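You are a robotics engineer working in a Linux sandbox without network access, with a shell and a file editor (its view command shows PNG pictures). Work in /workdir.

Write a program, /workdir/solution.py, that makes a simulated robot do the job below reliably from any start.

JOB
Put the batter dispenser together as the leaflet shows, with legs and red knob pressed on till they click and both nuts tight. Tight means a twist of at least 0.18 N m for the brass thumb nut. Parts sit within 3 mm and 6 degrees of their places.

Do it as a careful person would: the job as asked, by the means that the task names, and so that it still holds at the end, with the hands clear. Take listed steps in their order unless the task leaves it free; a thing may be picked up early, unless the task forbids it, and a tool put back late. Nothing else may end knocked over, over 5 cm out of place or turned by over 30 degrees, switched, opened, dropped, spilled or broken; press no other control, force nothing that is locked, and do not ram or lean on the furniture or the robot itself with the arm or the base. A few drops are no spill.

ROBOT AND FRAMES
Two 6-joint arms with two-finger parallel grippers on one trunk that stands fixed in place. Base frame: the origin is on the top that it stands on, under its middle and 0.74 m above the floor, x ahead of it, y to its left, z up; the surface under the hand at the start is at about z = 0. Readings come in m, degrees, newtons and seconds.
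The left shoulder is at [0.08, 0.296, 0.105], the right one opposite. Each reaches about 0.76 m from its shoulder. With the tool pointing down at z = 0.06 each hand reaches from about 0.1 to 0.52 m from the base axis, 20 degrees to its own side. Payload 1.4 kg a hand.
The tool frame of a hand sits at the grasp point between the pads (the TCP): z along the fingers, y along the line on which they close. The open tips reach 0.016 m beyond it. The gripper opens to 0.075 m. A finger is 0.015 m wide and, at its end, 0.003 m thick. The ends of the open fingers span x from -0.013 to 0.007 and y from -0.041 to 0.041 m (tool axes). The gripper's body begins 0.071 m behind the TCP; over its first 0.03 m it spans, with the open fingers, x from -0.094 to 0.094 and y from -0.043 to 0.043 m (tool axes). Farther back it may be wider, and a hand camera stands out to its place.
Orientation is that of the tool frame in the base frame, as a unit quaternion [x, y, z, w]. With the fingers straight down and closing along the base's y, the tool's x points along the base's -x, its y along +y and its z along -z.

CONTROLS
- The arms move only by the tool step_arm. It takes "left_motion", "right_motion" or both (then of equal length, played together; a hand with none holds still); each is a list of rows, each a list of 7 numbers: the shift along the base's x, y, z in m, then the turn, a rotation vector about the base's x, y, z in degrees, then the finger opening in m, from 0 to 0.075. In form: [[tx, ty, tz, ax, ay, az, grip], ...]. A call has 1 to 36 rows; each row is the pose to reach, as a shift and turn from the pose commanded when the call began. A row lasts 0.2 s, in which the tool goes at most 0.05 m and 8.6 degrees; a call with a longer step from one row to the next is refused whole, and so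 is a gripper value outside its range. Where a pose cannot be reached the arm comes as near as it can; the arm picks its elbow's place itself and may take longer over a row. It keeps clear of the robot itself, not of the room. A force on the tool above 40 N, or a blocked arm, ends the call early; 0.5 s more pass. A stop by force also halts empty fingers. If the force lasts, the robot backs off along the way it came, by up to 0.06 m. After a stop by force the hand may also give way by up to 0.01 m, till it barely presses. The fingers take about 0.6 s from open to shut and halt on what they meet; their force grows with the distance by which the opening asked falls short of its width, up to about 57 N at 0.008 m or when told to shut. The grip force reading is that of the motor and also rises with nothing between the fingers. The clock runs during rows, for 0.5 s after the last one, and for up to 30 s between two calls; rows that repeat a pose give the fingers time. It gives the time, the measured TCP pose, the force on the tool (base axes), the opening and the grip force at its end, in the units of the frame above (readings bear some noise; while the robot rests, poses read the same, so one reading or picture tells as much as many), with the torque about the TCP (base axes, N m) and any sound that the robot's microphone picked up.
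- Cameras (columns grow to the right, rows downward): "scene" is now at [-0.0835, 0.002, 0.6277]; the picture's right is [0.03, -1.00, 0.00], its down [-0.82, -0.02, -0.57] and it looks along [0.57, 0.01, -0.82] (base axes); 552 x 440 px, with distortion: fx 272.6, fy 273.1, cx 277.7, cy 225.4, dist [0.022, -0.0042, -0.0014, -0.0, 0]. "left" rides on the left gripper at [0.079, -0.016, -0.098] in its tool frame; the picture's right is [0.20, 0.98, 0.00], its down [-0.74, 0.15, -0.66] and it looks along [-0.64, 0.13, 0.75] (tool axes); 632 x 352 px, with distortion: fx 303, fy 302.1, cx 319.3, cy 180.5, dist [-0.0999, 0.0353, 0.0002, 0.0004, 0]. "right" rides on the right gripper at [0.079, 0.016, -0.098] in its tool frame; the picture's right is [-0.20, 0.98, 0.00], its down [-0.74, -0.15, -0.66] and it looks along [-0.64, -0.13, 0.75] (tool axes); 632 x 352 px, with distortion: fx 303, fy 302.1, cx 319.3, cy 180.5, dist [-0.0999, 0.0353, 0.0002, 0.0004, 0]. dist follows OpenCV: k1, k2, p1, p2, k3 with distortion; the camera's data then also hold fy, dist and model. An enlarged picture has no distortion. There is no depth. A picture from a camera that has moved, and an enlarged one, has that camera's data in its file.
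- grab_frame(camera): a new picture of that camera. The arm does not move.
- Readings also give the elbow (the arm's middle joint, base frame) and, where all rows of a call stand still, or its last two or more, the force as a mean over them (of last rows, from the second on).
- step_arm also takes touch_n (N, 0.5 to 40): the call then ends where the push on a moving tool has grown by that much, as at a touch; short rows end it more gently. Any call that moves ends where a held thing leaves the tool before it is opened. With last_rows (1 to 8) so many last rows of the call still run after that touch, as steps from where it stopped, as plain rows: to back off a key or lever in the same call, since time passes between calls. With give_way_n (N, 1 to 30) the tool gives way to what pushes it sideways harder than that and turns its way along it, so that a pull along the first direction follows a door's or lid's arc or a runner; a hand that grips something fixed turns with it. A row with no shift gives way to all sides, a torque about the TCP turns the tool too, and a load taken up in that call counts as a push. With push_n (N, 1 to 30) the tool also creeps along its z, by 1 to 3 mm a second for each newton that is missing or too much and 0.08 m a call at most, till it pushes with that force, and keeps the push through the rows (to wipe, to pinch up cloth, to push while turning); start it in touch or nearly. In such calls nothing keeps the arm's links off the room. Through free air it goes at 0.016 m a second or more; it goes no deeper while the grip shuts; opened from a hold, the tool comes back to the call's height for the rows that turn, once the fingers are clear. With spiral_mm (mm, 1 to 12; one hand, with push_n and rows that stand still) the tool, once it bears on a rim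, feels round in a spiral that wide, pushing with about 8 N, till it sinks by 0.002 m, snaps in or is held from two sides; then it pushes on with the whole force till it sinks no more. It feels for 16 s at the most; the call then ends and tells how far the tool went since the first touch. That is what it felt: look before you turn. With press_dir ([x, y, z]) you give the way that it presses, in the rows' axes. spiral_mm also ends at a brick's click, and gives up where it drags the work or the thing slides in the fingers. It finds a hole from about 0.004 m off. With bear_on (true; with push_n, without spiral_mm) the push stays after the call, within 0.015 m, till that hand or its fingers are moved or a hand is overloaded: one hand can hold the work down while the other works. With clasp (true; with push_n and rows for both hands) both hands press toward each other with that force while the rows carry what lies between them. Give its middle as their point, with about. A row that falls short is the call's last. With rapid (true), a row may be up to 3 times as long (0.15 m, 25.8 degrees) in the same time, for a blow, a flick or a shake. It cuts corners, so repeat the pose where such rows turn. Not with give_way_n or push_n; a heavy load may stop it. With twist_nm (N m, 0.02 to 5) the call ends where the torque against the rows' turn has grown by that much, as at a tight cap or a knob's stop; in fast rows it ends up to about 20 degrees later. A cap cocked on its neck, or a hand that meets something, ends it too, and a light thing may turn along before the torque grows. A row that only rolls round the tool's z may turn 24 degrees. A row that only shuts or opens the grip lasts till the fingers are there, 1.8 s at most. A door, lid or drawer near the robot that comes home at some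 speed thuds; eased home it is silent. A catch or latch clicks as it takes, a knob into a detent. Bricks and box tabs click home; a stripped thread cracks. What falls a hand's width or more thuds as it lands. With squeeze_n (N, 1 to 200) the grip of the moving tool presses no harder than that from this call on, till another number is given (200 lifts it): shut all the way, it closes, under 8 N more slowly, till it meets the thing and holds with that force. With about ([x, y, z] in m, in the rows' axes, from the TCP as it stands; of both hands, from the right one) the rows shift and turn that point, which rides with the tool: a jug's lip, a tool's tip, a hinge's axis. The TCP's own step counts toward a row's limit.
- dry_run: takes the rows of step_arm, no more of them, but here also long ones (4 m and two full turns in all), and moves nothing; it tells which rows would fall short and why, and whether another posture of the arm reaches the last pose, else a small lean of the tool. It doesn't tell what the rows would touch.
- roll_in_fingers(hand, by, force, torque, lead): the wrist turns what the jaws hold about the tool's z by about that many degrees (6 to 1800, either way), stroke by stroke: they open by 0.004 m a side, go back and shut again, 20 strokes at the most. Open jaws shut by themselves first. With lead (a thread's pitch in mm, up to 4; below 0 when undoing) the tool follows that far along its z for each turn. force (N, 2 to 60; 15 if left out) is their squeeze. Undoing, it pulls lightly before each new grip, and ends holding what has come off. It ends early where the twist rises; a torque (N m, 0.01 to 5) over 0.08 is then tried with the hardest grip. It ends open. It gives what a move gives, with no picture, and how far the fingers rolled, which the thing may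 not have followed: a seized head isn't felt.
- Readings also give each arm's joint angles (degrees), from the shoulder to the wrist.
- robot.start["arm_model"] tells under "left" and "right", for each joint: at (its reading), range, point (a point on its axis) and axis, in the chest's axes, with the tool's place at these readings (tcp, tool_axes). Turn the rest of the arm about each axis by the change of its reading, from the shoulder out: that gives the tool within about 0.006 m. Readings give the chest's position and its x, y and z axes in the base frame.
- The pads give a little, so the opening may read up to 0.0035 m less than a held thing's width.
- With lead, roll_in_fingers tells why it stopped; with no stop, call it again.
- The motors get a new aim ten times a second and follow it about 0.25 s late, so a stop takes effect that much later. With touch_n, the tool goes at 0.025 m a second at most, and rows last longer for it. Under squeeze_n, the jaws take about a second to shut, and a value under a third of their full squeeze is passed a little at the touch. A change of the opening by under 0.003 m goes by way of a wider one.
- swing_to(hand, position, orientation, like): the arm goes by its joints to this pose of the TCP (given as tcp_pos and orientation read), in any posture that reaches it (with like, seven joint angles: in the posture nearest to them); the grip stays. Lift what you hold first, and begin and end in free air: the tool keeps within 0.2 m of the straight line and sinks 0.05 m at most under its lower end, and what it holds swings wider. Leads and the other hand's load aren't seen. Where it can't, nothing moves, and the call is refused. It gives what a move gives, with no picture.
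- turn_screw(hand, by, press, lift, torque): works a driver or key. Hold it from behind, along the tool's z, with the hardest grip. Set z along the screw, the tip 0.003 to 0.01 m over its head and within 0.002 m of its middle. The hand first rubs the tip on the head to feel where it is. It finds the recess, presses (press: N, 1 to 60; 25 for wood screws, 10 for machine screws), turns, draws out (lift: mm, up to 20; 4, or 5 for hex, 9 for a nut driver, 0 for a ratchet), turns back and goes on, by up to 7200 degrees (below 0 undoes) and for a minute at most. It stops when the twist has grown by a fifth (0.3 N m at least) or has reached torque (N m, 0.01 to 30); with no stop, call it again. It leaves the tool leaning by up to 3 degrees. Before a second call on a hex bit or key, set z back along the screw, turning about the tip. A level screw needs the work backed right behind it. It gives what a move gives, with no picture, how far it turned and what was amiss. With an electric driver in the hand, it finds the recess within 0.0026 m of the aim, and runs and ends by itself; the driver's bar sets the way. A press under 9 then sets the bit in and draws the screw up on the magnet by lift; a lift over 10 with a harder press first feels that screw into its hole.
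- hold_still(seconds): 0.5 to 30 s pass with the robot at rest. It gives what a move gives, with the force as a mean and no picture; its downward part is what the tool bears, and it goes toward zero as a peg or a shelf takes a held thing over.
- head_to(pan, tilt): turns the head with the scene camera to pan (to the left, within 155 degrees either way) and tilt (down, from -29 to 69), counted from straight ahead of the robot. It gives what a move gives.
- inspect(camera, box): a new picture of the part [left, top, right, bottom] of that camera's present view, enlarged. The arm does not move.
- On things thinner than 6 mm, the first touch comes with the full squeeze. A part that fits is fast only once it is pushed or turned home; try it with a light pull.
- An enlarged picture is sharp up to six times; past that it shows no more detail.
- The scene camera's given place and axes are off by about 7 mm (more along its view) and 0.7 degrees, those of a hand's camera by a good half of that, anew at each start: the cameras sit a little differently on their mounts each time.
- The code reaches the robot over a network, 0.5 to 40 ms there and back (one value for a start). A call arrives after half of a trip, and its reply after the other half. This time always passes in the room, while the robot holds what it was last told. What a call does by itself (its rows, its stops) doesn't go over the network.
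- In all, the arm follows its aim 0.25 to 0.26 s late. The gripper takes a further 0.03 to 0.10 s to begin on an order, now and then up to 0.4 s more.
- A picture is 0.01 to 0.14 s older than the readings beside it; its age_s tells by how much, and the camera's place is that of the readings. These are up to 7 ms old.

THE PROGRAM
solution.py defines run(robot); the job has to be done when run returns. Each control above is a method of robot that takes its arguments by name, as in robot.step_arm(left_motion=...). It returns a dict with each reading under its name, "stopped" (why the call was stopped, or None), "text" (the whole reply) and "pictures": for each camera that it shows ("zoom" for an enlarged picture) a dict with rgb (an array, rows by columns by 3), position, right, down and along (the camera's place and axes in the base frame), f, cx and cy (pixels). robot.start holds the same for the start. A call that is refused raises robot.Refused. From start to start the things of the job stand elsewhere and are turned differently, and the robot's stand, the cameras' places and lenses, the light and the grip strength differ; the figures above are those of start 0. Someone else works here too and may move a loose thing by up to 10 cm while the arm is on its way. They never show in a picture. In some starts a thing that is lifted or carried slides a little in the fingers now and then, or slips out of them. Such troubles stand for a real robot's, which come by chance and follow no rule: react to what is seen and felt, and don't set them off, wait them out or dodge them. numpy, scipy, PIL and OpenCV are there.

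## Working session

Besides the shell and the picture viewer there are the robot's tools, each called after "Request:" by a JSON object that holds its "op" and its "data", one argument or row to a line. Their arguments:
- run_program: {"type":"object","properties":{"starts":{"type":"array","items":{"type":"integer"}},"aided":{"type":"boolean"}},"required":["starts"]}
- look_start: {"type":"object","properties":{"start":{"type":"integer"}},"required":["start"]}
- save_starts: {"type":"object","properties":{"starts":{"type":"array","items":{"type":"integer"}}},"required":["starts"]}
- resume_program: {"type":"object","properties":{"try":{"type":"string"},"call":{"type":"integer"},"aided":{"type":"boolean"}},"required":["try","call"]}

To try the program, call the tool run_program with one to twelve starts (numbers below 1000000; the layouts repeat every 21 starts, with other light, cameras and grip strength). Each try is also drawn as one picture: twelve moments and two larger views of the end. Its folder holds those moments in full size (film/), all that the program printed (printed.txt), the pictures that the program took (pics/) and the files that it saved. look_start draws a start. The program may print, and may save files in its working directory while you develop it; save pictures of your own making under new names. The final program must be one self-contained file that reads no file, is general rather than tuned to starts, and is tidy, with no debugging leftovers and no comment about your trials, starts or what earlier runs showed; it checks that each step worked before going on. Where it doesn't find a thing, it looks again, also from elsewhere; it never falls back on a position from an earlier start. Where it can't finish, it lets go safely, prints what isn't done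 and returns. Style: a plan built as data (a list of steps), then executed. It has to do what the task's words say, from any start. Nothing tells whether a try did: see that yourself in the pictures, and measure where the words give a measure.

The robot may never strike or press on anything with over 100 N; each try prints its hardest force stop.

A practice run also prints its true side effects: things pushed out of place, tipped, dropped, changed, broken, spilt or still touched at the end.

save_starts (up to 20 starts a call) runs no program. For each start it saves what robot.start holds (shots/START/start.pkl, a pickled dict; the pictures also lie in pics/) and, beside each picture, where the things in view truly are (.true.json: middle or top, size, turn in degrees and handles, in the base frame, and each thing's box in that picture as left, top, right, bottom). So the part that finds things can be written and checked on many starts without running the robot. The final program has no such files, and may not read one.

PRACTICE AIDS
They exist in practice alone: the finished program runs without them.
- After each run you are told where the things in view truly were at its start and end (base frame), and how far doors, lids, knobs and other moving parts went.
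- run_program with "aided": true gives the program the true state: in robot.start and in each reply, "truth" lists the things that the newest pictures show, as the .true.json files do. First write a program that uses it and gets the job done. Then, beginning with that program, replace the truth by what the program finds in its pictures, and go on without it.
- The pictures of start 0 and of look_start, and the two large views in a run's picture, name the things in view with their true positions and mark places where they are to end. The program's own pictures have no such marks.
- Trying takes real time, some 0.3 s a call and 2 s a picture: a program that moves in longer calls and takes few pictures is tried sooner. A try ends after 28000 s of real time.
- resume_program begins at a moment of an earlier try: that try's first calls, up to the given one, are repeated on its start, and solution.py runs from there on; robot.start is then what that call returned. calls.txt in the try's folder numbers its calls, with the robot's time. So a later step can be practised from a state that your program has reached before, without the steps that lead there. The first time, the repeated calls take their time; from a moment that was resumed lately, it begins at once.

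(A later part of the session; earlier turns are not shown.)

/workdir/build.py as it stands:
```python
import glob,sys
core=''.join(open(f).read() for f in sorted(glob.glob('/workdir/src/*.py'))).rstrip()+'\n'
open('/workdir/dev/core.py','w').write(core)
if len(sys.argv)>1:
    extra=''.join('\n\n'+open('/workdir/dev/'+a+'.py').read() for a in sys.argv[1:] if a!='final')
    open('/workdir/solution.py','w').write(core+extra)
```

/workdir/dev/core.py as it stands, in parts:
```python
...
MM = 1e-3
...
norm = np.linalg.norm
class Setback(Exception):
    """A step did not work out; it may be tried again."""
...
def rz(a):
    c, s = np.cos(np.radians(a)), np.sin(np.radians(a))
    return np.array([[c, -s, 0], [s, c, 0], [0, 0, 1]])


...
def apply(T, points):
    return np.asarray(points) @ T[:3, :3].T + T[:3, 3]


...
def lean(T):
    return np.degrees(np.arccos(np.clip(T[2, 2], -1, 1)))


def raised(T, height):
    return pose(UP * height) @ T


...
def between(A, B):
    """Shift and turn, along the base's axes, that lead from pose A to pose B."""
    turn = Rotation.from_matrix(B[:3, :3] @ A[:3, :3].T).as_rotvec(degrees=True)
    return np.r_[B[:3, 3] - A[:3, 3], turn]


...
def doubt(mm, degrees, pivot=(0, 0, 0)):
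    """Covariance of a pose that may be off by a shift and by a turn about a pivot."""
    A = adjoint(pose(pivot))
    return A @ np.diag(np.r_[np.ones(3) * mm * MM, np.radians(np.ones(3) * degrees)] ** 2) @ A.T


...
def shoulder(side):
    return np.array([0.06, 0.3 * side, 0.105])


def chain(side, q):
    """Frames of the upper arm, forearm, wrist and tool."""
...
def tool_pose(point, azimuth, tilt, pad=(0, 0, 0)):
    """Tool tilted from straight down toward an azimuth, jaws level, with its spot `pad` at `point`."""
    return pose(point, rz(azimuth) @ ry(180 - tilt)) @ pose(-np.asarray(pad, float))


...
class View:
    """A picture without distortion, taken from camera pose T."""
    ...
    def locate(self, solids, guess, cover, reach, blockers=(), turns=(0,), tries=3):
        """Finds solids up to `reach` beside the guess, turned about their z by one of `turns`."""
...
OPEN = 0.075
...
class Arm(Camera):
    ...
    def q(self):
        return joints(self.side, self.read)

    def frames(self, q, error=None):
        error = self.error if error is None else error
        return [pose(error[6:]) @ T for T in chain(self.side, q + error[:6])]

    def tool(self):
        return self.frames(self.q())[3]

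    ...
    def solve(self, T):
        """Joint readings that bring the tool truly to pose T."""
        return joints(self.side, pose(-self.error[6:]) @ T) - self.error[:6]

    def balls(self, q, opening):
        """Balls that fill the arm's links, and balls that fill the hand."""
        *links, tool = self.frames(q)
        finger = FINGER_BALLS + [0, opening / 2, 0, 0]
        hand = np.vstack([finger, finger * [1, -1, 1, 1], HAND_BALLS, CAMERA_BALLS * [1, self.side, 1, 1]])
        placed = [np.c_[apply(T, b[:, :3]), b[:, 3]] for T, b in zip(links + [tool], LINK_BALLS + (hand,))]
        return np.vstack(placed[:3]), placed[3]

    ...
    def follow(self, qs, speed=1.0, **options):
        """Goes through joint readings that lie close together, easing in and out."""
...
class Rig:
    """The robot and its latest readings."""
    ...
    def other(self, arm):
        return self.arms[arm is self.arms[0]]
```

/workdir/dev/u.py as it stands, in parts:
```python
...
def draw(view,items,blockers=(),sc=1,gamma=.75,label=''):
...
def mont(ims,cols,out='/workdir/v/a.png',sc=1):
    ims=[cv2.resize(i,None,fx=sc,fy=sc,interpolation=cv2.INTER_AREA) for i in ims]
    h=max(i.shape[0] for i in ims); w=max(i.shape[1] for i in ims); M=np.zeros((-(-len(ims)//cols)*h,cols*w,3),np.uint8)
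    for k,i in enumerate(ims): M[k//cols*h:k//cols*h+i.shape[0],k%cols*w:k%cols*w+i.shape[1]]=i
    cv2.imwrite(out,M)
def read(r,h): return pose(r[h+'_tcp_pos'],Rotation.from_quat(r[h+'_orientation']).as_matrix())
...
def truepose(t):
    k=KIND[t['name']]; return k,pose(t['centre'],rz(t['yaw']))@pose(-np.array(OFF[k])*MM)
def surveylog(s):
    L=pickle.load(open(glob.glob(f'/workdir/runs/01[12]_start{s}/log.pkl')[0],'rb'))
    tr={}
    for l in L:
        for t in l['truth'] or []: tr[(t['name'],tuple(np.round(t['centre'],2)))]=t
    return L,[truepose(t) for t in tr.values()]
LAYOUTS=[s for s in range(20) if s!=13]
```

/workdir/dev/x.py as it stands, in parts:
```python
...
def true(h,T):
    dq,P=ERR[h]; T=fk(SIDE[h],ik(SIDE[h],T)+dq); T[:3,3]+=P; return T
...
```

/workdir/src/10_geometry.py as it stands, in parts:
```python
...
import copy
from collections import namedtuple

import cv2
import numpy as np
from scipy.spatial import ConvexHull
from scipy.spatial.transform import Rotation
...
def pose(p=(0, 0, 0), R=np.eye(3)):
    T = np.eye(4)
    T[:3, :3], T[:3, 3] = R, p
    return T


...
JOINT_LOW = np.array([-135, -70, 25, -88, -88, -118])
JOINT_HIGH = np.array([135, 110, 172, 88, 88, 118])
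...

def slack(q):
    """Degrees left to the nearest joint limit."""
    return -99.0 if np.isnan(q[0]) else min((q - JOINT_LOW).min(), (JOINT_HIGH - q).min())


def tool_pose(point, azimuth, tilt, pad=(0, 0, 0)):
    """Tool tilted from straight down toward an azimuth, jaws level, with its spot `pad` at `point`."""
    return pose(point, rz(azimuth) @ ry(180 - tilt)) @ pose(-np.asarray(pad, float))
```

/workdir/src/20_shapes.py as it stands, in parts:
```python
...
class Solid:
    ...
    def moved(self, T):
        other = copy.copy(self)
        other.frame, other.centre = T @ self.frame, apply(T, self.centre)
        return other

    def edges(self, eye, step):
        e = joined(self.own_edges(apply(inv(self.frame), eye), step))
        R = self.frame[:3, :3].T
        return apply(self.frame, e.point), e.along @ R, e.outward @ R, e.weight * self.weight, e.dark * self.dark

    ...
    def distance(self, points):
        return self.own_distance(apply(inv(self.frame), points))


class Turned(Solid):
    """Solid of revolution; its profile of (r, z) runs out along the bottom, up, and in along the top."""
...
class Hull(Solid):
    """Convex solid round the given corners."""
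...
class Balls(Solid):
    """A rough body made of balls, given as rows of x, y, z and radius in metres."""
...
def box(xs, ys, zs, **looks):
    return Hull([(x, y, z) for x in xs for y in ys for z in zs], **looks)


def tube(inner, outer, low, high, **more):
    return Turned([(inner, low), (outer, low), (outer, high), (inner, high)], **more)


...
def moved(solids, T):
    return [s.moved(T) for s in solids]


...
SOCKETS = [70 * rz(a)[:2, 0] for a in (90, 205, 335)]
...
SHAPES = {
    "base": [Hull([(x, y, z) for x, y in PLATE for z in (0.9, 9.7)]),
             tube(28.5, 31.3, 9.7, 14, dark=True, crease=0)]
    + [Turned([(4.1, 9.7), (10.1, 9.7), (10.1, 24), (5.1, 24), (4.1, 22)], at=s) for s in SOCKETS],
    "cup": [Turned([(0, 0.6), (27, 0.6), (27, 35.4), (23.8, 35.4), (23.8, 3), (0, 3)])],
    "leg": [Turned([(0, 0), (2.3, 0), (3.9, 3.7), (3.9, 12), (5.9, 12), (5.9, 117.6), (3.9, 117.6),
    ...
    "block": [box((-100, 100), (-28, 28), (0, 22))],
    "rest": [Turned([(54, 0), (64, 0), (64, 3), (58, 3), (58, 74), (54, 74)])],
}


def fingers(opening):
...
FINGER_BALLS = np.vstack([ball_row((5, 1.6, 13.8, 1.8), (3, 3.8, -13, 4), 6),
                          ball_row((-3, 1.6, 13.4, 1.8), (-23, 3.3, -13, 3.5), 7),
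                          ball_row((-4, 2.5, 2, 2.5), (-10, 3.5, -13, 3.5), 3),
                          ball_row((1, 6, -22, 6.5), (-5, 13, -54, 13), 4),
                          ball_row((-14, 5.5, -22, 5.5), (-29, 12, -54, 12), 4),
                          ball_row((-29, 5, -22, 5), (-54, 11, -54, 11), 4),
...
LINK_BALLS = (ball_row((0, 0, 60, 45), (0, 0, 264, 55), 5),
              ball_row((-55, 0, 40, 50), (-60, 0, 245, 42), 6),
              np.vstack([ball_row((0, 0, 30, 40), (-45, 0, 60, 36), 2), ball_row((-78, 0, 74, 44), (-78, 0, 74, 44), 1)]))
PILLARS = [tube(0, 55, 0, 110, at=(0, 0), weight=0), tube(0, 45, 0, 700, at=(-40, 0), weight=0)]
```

```bash
cd /workdir/dev && cat > t1.py <<'E'
from u import *
from scipy.optimize import least_squares
# leaflet board: find top edge offset
ims=[]
for s in (0,7,17,19):
    L,tr=surveylog(s); l=L[0]; v=View(l['pic'],l['T']); T=[T for k,T in tr if k=='leaflet'][0]
    best=[]
    for top in range(-40,100,10):
        m=[Hull([(x,y+d,z) for x in(-210,210) for y,z in((-96,1),(top,265)) for d in (0,2)])]
        sg=v.locate(m,T,doubt((6,6,5),.7),.015); best.append((sg.score,top,sg.T,m))
    print([(round(b[0],2),b[1]) for b in best]); b=max(best,key=lambda b:b[0]); print(between(T,b[2])*[1e3,1e3,1e3,1,1,1])
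    ims.append(draw(v,[(b[3],b[2])],sc=2)[100:520,:800])
mont(ims,2)
E
python3 t1.py
```

```text
Traceback (most recent call last):
  File "/workdir/dev/t1.py", line 6, in <module>
    L,tr=surveylog(s); l=L[0]; v=View(l['pic'],l['T']); T=[T for k,T in tr if k=='leaflet'][0]
                                                          ~~~~~~~~~~~~~~~~~~~~~~~~~~~~~~~~~^^^
IndexError: list index out of range
```

View /workdir/v/a.png

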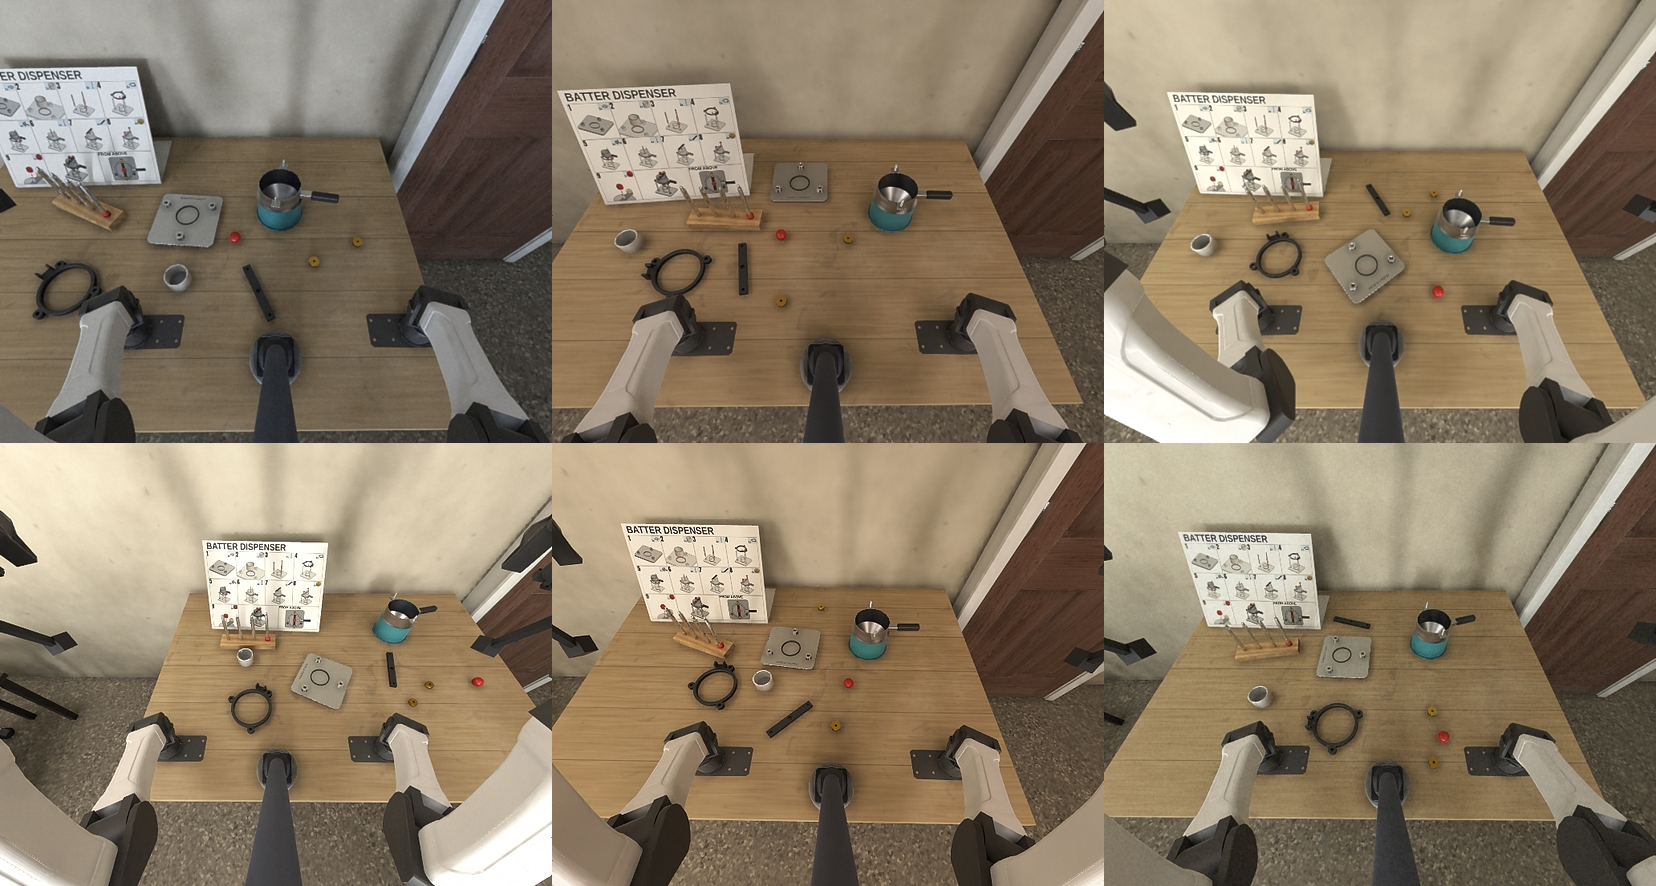

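```bash
cd /workdir/dev && python3 - <<'E'
s=open('u.py').read()
s=s.replace("""    for l in L:
        for t in l['truth'] or []: tr[(t['name'],tuple(np.round(t['centre'],2)))]=t
    return L,[truepose(t) for t in tr.values()]""","""    al=[t for l in L for t in l['truth'] or []]+[t for c in ('scene','left','right') for t in json.load(open(f'/workdir/shots/{s}/pics/000_{c}.true.json'))['things']]
    tr=[]
    for t in al:
        if not any(o['name']==t['name'] and norm(np.subtract(o['centre'],t['centre']))<.02 for o in tr): tr.append(t)
    return L,[truepose(t) for t in tr]""")
open('u.py','w').write(s)
E
python3 t1.py && python3 -c "
from u import *
print([len(surveylog(s)[1]) for s in LAYOUTS])"
```

```text
[(np.float64(0.21), -40), (np.float64(0.25), -30), (np.float64(0.24), -20), (np.float64(0.37), -10), (np.float64(0.37), 0), (np.float64(0.5), 10), (np.float64(0.59), 20), (np.float64(0.64), 30), (np.float64(0.65), 40), (np.float64(0.81), 50), (np.float64(0.68), 60), (np.float64(0.66), 70), (np.float64(0.59), 80), (np.float64(0.61), 90)]
[ -7.05 -11.56 -10.94  -0.02  -0.17   0.13]
[(np.float64(0.32), -40), (np.float64(0.35), -30), (np.float64(0.34), -20), (np.float64(0.34), -10), (np.float64(0.33), 0), (np.float64(0.53), 10), (np.float64(0.58), 20), (np.float64(0.66), 30), (np.float64(0.67), 40), (np.float64(0.7), 50), (np.float64(0.79), 60), (np.float64(0.48), 70), (np.float64(0.42), 80), (np.float64(0.16), 90)]
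[-11.29  11.23  -9.05  -0.27  -0.31  -0.38]
[(np.float64(0.36), -40), (np.float64(0.36), -30), (np.float64(0.42), -20), (np.float64(0.47), -10), (np.float64(0.51), 0), (np.float64(0.45), 10), (np.float64(0.48), 20), (np.float64(0.57), 30), (np.float64(0.7), 40), (np.float64(0.9), 50), (np.float64(0.81), 60), (np.float64(0.74), 70), (np.float64(0.74), 80), (np.float64(0.71), 90)]
[ 4.46 -0.88  4.4   0.17  0.24 -0.14]
[(np.float64(0.25), -40), (np.float64(0.23), -30), (np.float64(0.24), -20), (np.float64(0.24), -10), (np.float64(0.33), 0), (np.float64(0.35), 10), (np.float64(0.29), 20), (np.float64(0.4), 30), (np.float64(0.6), 40), (np.float64(0.74), 50), (np.float64(0.68), 60), (np.float64(0.75), 70), (np.float64(0.58), 80), (np.float64(0.54), 90)]
[ 3.76 -6.35 -1.81  0.08  0.05  0.25]
[15, 15, 15, 14, 15, 15, 15, 15, 15, 15, 15, 15, 15, 15, 15, 15, 15, 15, 15]
```

```bash
cd /workdir && python3 - <<'E'
s=open('src/20_shapes.py').read()
s=s.replace('''    "rest": [Turned([(54, 0), (64, 0), (64, 3), (58, 3), (58, 74), (54, 74)])],
''','''    "rest": [Turned([(54, 0), (64, 0), (64, 3), (58, 3), (58, 74), (54, 74)])],
    "leaflet": [Hull([(x, y + d, z) for x in (-210, 210) for y, z in ((-96, 1), (52, 265)) for d in (0, 2)]),
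                Hull([(x, y, z) for x in (-200, 200) for y, z in ((-85, 0), (96, 0), (58, 250))], weight=0)],
''')
a=s.index('PILLARS = ')
s=s[:a]+'''FIXTURES = [tube(0, 52, 0, 70, at=(-5, 0), weight=0), tube(0, 28, 0, 700, at=(-15, 0), weight=0)] \\
    + [tube(0, 48, 0, 140, at=(60, y), weight=0) for y in (300, -300)] \\
    + [box((22, 98), (y - 102, y + 102), (0, 8), weight=0) for y in (300, -300)]
WALL = box((730, 800), (-1000, 1000), (0, 1000), weight=0)


'''
open('src/20_shapes.py','w').write(s)
s=open('src/10_geometry.py').read()
a=s.index('def slack(q)'); b=s.index('def tool_pose')
s=s[:a]+'''def slack(q):
    """Degrees left to the nearest joint limit; a wrist near the swivel axis counts as one."""
    if np.isnan(q[0]):
        return -99.0
    a, b, c = np.radians(np.cumsum(q[1:4]))
    out = 0.02 + 0.264 * np.sin(a) + 0.245 * np.sin(b) - 0.06 * np.cos(b) + 0.074 * np.sin(c)
    return min((q - JOINT_LOW).min(), (JOINT_HIGH - q).min(), (out - 0.04) * 250)


'''+s[b:]
s=s.replace("from scipy.spatial import ConvexHull","from scipy.sparse.csgraph import dijkstra\nfrom scipy.spatial import ConvexHull")
s=s.replace("from collections import namedtuple","from collections import namedtuple\nfrom functools import lru_cache")
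open('src/10_geometry.py','w').write(s)
E
cd dev && python3 ../build.py && cat > t1.py <<'E'
from u import *
ims=[]
for s in (7,19):
    L,tr=surveylog(s); l=L[0]; v=View(l['pic'],l['T'])
    F=[copy.copy(f) for f in FIXTURES]
    for f in F: f.weight=1
    ims.append(draw(v,[(F,pose())],sc=2)[480:,100:1000])
mont(ims,2)
E
python3 t1.py
```

```text
(no output)
```

View /workdir/v/a.png

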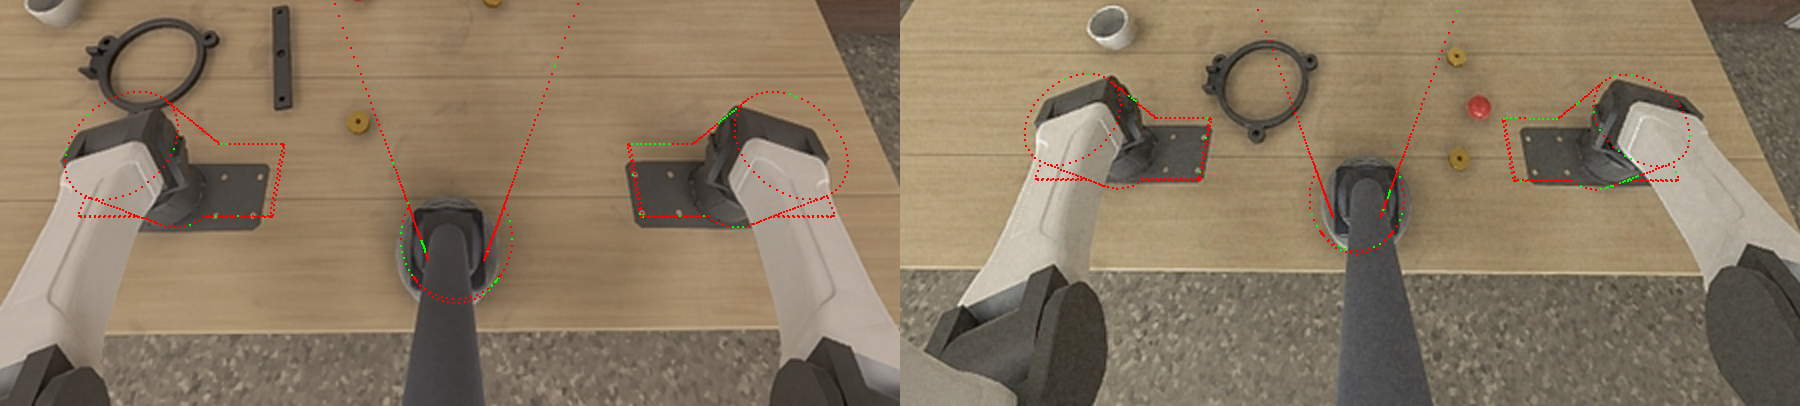

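```bash
cd /workdir && python3 - <<'E'
s=open('src/20_shapes.py').read()
a=s.index('FIXTURES = ')
s=s[:a]+'''FEET = [tube(0, 50, 0, 60, at=(-5, 0), weight=0)] \\
    + [tube(0, 48, 0, 140, at=(60, y), weight=0) for y in (300, -300)] \\
    + [box((10, 92), (y - 102, y + 102), (0, 6), weight=0) for y in (300, -300)]
MAST = Hull([(x + dx, y, z) for x, z in ((0, 60), (-170, 620)) for dx in (-22, 22) for y in (-22, 22)], weight=0)
WALL = box((730, 800), (-1000, 1000), (0, 1000), weight=0)


'''
open('src/20_shapes.py','w').write(s)
E
cat > src/50_table.py <<'E'
# ---------------------------------------------------------------- the table and the ways over it

JOINT_WEIGHT = np.array([1, 1, 0.8, 0.5, 0.4, 0.25])
PARKED = np.array([15, -48, 108, 15, 0, 0])


class Thing:
    def __init__(self, kind, T):
        self.kind, self.T, self.fitted = kind, T, False

    def solids(self):
        return moved(SHAPES[self.kind], self.T)


@lru_cache(None)
def skin(kind):
    """Points about a centimetre apart on the surface of a part."""
    points = np.vstack([s.edges(np.array([1, 0, 0.5]), 0.01)[0] for s in SHAPES[kind]])
    return points[np.unique(np.round(points / 0.01), axis=0, return_index=True)[1]]


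def gaps(balls, solids, far=0.06):
    """Distance, up to `far`, from each ball to the nearest of the solids."""
    flat = balls.reshape(-1, 4)
    gap = np.full(len(flat), far)
    for s in solids:
        near = ((flat[:, :3] - s.centre) ** 2).sum(1) < (s.radius + flat[:, 3] + gap.clip(0)) ** 2
        if near.any():
            gap[near] = np.minimum(gap[near], s.distance(flat[near, :3]) - flat[near, 3])
    return gap.reshape(balls.shape[:-1])


def above_table(balls):
    return balls[..., 2] - balls[..., 3]


class Table:
    """What is known to be on the table, and moves that keep clear of it."""

    def __init__(self, rig):
        self.rig, self.things = rig, []
        self.random = np.random.default_rng(0)

    def all(self, kind, fitted=None):
        return [t for t in self.things if t.kind == kind and fitted in (None, t.fitted)]

    def solids(self, without=()):
        for arm in self.rig.arms:
            if arm.held:
                arm.held.T = arm.tool() @ arm.grip
        return [s for t in self.things if t not in without for s in t.solids()]

    def blockers(self, camera, without=()):
        return self.solids(without) + FEET + [s for arm in self.rig.arms for s in arm.blockers(camera)]

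    def clearance(self, arm, qs, opening, without=(), close=(), other=None):
        """Room that an arm and its load have at each of the joint readings, and the room between
        its fingers and the table or the `close` solids, which they are meant to come near."""
        links, hand = map(np.array, zip(*(arm.balls(q, opening) for q in qs)))
        count = 2 * len(FINGER_BALLS) if close else 0
        if arm.held and arm.held not in without:
            load = np.array([apply(arm.frames(q)[3] @ arm.grip, skin(arm.held.kind)) for q in qs])
            hand = np.concatenate([hand, np.dstack([load, np.full(load.shape[:2], 2 * MM)])], axis=1)
        partner = self.rig.other(arm)
        things = self.solids([*without, arm.held, partner.held if other is not None else None]) + [MAST, WALL]
        things += [Balls(b) for b in partner.balls(partner.q() if other is None else other, partner.opening)]
        upper = links[:, None, :len(LINK_BALLS[0])]
        own = norm(hand[:, :, None, :3] - upper[..., :3], axis=3) - hand[:, :, None, 3] - upper[..., 3]
        body = np.concatenate([links[:, 2:], hand[:, count:]], axis=1)
        room = np.min([gaps(hand[:, :count + 1], things).min(1), gaps(body, things + list(close)).min(1),
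                       above_table(body).min(1), 2 * gaps(hand, FEET).min(1), 3 * own.min((1, 2))], axis=0)
        tips = hand[:, :count + 1]
        return room, np.minimum(gaps(tips, close), above_table(tips)).min(1)

    def route(self, arm, goal):
        """Joint readings along a clear way to the goal, which keeps its distance between its ends."""
        ends = np.array([arm.q(), goal])
        tips = np.array([chain(arm.side, q)[3][:3, 3] for q in ends])
        given = self.clearance(arm, ends, arm.opening)[0] - 3 * MM
        least = min(3, slack(ends[0]) - 1, slack(ends[1]) - 1)

        def free(qs, margin):
            away = norm(np.array([chain(arm.side, q)[3][:3, 3] for q in qs])[:, None] - tips, axis=2)
            need = np.minimum(margin, (given + 8 * margin * away).min(1))
            return (self.clearance(arm, qs, arm.opening)[0] >= need) & (np.array([*map(slack, qs)]) >= least)

        def leg(a, b):
            return np.linspace(a, b, int(norm((b - a) * JOINT_WEIGHT) / 2) + 3)[1:]

        lifts = [end + k * np.array([0, *way, 0, 0]) for end in ends for k in (8, 18, 35)
                 for way in ((-1, 0, 0), (0, -1, 0), (-1, 0.5, 0), (-1, 1, -1), (0, -0.5, -1))]
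        for margin, count in ((0.045, 20), (0.03, 50), (0.015, 100)):
            mix = self.random.uniform(-0.3, 1.3, (count, 1)).clip(0, 1)
            scatter = self.random.normal([0, -18, -5, -10, 0, 0], [12, 15, 15, 18, 15, 15], (count, 6))
            nodes = np.vstack([lifts, ends[0] + mix * (ends[1] - ends[0]) + scatter])
            nodes = np.vstack([ends, nodes[free(nodes, margin)]])
            cost, checked = norm((nodes[:, None] - nodes) * JOINT_WEIGHT, axis=2) + 5, set()
            for _ in range(60):
                before, way = dijkstra(cost, indices=0, return_predecessors=True)[1], [1]
                while way[0] > 0:
                    way.insert(0, before[way[0]])
                if way[0] < 0:
                    break
                for i, j in zip(way, way[1:]):
                    if (i, j) not in checked and not free(leg(nodes[i], nodes[j]), margin).all():
                        cost[i, j] = cost[j, i] = np.inf
                        break
                    checked.add((i, j))
                else:
                    return np.vstack([leg(nodes[i], nodes[j]) for i, j in zip(way, way[1:])])
        raise Setback(f"no clear way for the {arm.name} arm")

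    def go(self, arm, goal):
        if slack(goal) < 0:
            raise Setback(f"out of the {arm.name} arm's reach")
        if abs(goal - arm.q()).max() > 2.5:
            stopped = arm.follow(self.route(arm, goal), 0.7 if arm.held else 1.0)
            if stopped:
                raise Setback(f"the {arm.name} arm was stopped on its way: {stopped}")

    def park(self, arm):
        self.go(arm, parked(arm))


def parked(arm):
    return PARKED * [arm.side, 1, 1, 1, 1, 1.0]


E
cat > src/60_grasps.py <<'E'
# ---------------------------------------------------------------- choosing grasps

Handling = namedtuple("Handling", "grasps turns width opening lift")
Site = namedtuple("Site", "T lift")
Hold = namedtuple("Hold", "merit arm grasp turns")
ROUND = range(0, 360, 10)
TILTS = (12, 20, 28, 36, 44, 52, 60, 68)
BACK_OFF = pose([0, 0, -0.045])


def side_grasps(height, pad, offsets=(0,)):
    """Tool poses, in a part's frame, that take it from both sides."""
    return [tool_pose(np.array([x, 0, height]) * MM, 0, tilt, np.array(pad) * MM) for x in offsets for tilt in TILTS]


def wall_grasps(radius, height, pad, angles):
    """Tool poses that pinch a round wall."""
    return [tool_pose(rz(a) @ [radius * MM, 0, height * MM], a + way, tilt, np.array(pad) * MM)
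            for a in angles for way in (90, -90) for tilt in TILTS]


HANDLING = {
    "cup": Handling(side_grasps(24, (0, 0, 6)), ROUND, 0.054, OPEN, 0.03),
    "leg": Handling(side_grasps(62, (-3, 0, 2)), ROUND, 0.012, 0.030, 0.04),
    "ring": Handling(wall_grasps(57.5, 9.3, (2, 0, 10.5), (28, 45, 62, 118, 133, 148, 163, 178, 232, 247, 262,
                                                          277, 292, 307)), (0,), 0.009, 0.026, 0.03),
    "funnel": Handling(wall_grasps(50.6, 108, (0, 0, 5), (20, 35, 50, 62, 118, 130, 145, 160, 180, 200, 215, 230,
                                                         242, 298, 310, 325, 340)), (0,), 0.002, 0.022, 0.09),
    "plunger": Handling(side_grasps(127, (-1, 0, 4)), ROUND, 0.010, 0.030, 0.04),
    "bar": Handling(side_grasps(9, (2, 0, 10.5), (-25, 0, 25)), (0, 180), 0.020, 0.040, 0.03),
    "nut": Handling(side_grasps(10.3, (1.5, 0, 10)), ROUND, 0.026, 0.044, 0.03),
    "knob": Handling(side_grasps(13, (0, 0, 8)), ROUND, 0.030, 0.048, 0.03),
}


def tilt_of(grasp):
    return 180 - lean(grasp)


def rate(table, arm, thing, site, grasps, turns):
    """Merit of each grasp of a thing at a site, for each turn about its axis; below 0 it can't be done."""
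    merit, cells, qs = np.full((len(grasps), len(turns)), -1.0), [], []
    for i, grasp in enumerate(grasps):
        for j, turn in enumerate(turns):
            at = site.T @ pose(R=rz(turn)) @ grasp
            if slack(arm.solve(at)) > 3:
                way = [arm.solve(P) for P in (at, at @ BACK_OFF, raised(at, site.lift))]
                if min(map(slack, way)) > 3:
                    cells.append((i, j))
                    qs += way
    if cells:
        close = [t for t in table.things if t is not thing and (t.fitted or t.kind in ("block", "rest"))]
        solids = [s for t in close for s in t.solids()] + moved(SHAPES[thing.kind], site.T)
        room, fine = table.clearance(arm, qs, HANDLING[thing.kind].opening, close + [thing], solids,
                                     parked(table.rig.other(arm)))
        room, fine, spare = (np.reshape(v, (-1, 3)).min(1) for v in (room, fine, [*map(slack, qs)]))
        worst = np.min([(room - 3 * MM) / (12 * MM), (fine - 0.3 * MM) / MM, (spare - 3) / 8], axis=0)
        tilt = np.array([tilt_of(grasps[i]) for i, _ in cells])
        bonus = spare.clip(0, 40) / 400 + 3 * room.clip(0, 0.04) + (70 - tilt) / 200
        merit[tuple(np.transpose(cells))] = np.where(worst > 0, worst.clip(0, 1) * (0.7 + bonus), -1)
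    return merit


def best_hold(table, thing, sites, arms):
    """The arm and grasp that serve best at all the sites, with the turn to take at each."""
    grasps, turns = HANDLING[thing.kind][:2]
    best = Hold(0, None, None, None)
    for arm in arms:
        left, merits = np.arange(len(grasps)), []
        for site in sites:
            merits.append(np.full((len(grasps), len(turns)), -1.0))
            merits[-1][left] = rate(table, arm, thing, site, [grasps[i] for i in left], turns)
            left = left[merits[-1][left].max(1) > 0]
        each = np.max(merits, axis=2)
        total = 0.8 * each.min(0) + 0.2 * each.mean(0)
        i = total.argmax()
        if each[:, i].min() > 0 and total[i] > best.merit:
            best = Hold(total[i], arm, grasps[i], [turns[m[i].argmax()] for m in merits])
    return best


E
python3 build.py && cd dev && cat >> u.py <<'E'
class Fake:
    def __init__(s,n): s.start=pickle.load(open(f'/workdir/shots/{n}/start.pkl','rb'))
def faketable(n):
    rig=Rig(Fake(n)); tb=Table(rig); L,tr=surveylog(n)
    tb.things=[Thing(k,T) for k,T in tr]
    for a in rig.arms: a.read=a.aim=chain(a.side,parked(a))[3]
    tb.all('base')[0].fitted=True
    return rig,tb
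E
cat > feas.py <<'E'
from u import *
GO=[('cup',(0,0,9.4),0,.025)]+[('leg',(*s,12),0,.025) for s in SOCKETS]+[('ring',(0,0,129.4),0,.025),('funnel',(0,0,66),0,.085),('plunger',(0,0,68),0,.125),('bar',(0,0,181),90,.045),('nut',(0,61,191),0,.025),('nut',(0,-61,191),0,.025),('knob',(0,0,205),0,.025)]
for n in [int(a) for a in sys.argv[1:]] or LAYOUTS:
    rig,tb=faketable(n); B=tb.all('base')[0].T; out=[]; t0=time.time()
    G=list(GO); G[1:4]=sorted(G[1:4],key=lambda g:-norm(apply(B,np.array(g[1])*MM)-shoulder(1)))
    for k,p,yaw,drop in G:
        goal=B@pose(np.array(p)*MM,rz(yaw)); c=tb.all(k,False)
        if not c: out.append(k+' none'); continue
        th=min(c,key=lambda t:norm(t.T[:3,3]-goal[:3,3]))
        h=best_hold(tb,th,[Site(th.T,HANDLING[k].lift),Site(goal,drop)],rig.arms)
        if h.arm and h.merit>.4: out.append(f"{k[:2]}:{h.arm.name[0]}{tilt_of(h.grasp):.0f}"+(f"({h.merit:.1f})" if h.merit<.7 else ''))
        else:
            a=[best_hold(tb,th,[s],[arm]).merit for s in (Site(th.T,HANDLING[k].lift),Site(goal,drop)) for arm in rig.arms]
            out.append(f"{k.upper()}[{h.merit:.1f} pick {a[0]:.1f},{a[1]:.1f} put {a[2]:.1f},{a[3]:.1f}]")
        th.T=goal; th.fitted=True
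    print(n,' '.join(out),f'{time.time()-t0:.0f}s',flush=True)
E
(python3 feas.py 0 1 2 3 4 5 6 7 8 9 > /tmp/a.txt & python3 feas.py 10 11 12 14 15 16 17 18 19 > /tmp/b.txt; wait; cat /tmp/a.txt /tmp/b.txt)
```

```text
0 cu:l12 le:l52(0.6) le:l44 le:l44 ri:l20 fu:r36 pl:l44 BAR[0.0 pick 0.0,1.2 put 1.0,0.0] nu:r28 nu:l28 kn:r36 7s
1 cu:l12 le:l60 le:l44 le:l44 ri:l28 fu:r44 pl:l44 ba:l36 nu:l36 nu:l28 KNOB[0.0 pick 0.0,1.1 put 1.0,1.0] 7s
2 cu:l12 le:l60(0.6) le:l44 le:l44 ri:l20 FUNNEL[0.0 pick 1.1,1.1 put 1.0,0.8] pl:l44 ba:l28 nu:l36 nu:l28 kn:l36 7s
3 cu:r36 le:r60 le:r44 le:r44 ri:r20 fu:r44 pl:r44 BAR[0.0 pick 0.0,0.0 put 0.9,0.0] nu:r28 nut none kn:r36 5s
4 cu:l12 le:l52(0.6) le:l44 le:l44 ri:l20 FUNNEL[0.0 pick 0.9,1.1 put 1.0,1.0] pl:l44 ba:l36 nu:r36 nu:r44 kn:l36 5s
5 cu:l12 le:l60 le:l44 le:l44 ri:l20 fu:l60 pl:l52 ba:r36 nu:r28 nu:r36 kn:r36 4s
6 cu:l12 le:l60 le:l44 le:l44 ri:l20 fu:r52 pl:l44 ba:l36(0.6) nu:l36 nu:l28 kn:l36 6s
7 cu:l20 le:l60 le:l44 le:l44 ri:l28 fu:l52 pl:l60 ba:l44 NUT[0.0 pick 1.2,1.2 put 1.0,0.3] nu:l36 kn:l44 7s
8 cu:l12 le:l60 le:l44 le:l44 ri:l20 fu:l44 pl:l44 ba:l28 nu:l28 nu:l36 kn:l36 5s
9 cu:l12 le:l60 le:l44 le:l44 ri:l20 FUNNEL[0.0 pick 0.0,1.0 put 1.0,1.0] pl:l44 ba:r44(0.5) nu:l28 nu:r28 kn:l36 7s
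10 cu:l12 le:l60 le:l44 le:l44 ri:l28 fu:r36 pl:l52 ba:r44(0.5) NUT[0.0 pick 0.0,0.0 put 1.0,1.0] nu:r36 kn:l36 7s
11 cu:l12 le:l60 le:l44 le:l44 ri:r20 fu:r36 pl:l52 ba:r44 nu:l28 nu:r28 kn:r36 5s
12 cu:l12 le:l60 le:l44 le:l44 ri:l20 fu:r36 pl:l44 ba:r36 nu:l28 nu:r28 kn:l36 7s
14 cu:l12 le:l52(0.6) le:l44 le:l44 ri:l20 fu:r36 pl:l44 ba:r36 nu:l36 nu:l28 kn:l36 6s
15 cu:l20 le:l60 le:l44 le:l44 ri:r20 FUNNEL[0.0 pick 0.0,1.1 put 1.0,1.0] pl:r44 ba:r36 nu:r28 nu:r36 kn:r36 4s
16 cu:l12 le:l52(0.6) le:l44 le:l44 ri:l20 fu:r36 pl:l44 ba:r36 nu:r36 nu:r28 kn:r36 5s
17 cu:l28 le:l60 le:l44 le:l44 ri:r28(0.7) FUNNEL[0.0 pick 0.0,1.1 put 1.0,1.0] pl:r44 ba:r36 nu:r36 nu:r28 kn:r36 7s
18 cu:l12 le:l60 le:l44 le:l44 ri:l20 fu:l52 pl:l44 ba:l36 nu:l44 nu:l28 kn:l36 6s
19 cu:l12 le:l60 le:l44 le:l44 ri:l20 FUNNEL[0.0 pick 1.0,1.1 put 1.0,1.0] pl:l44 BAR[0.0 pick 0.0,0.2 put 0.0,1.0] nu:l28 nu:l28 kn:l36 6s
```

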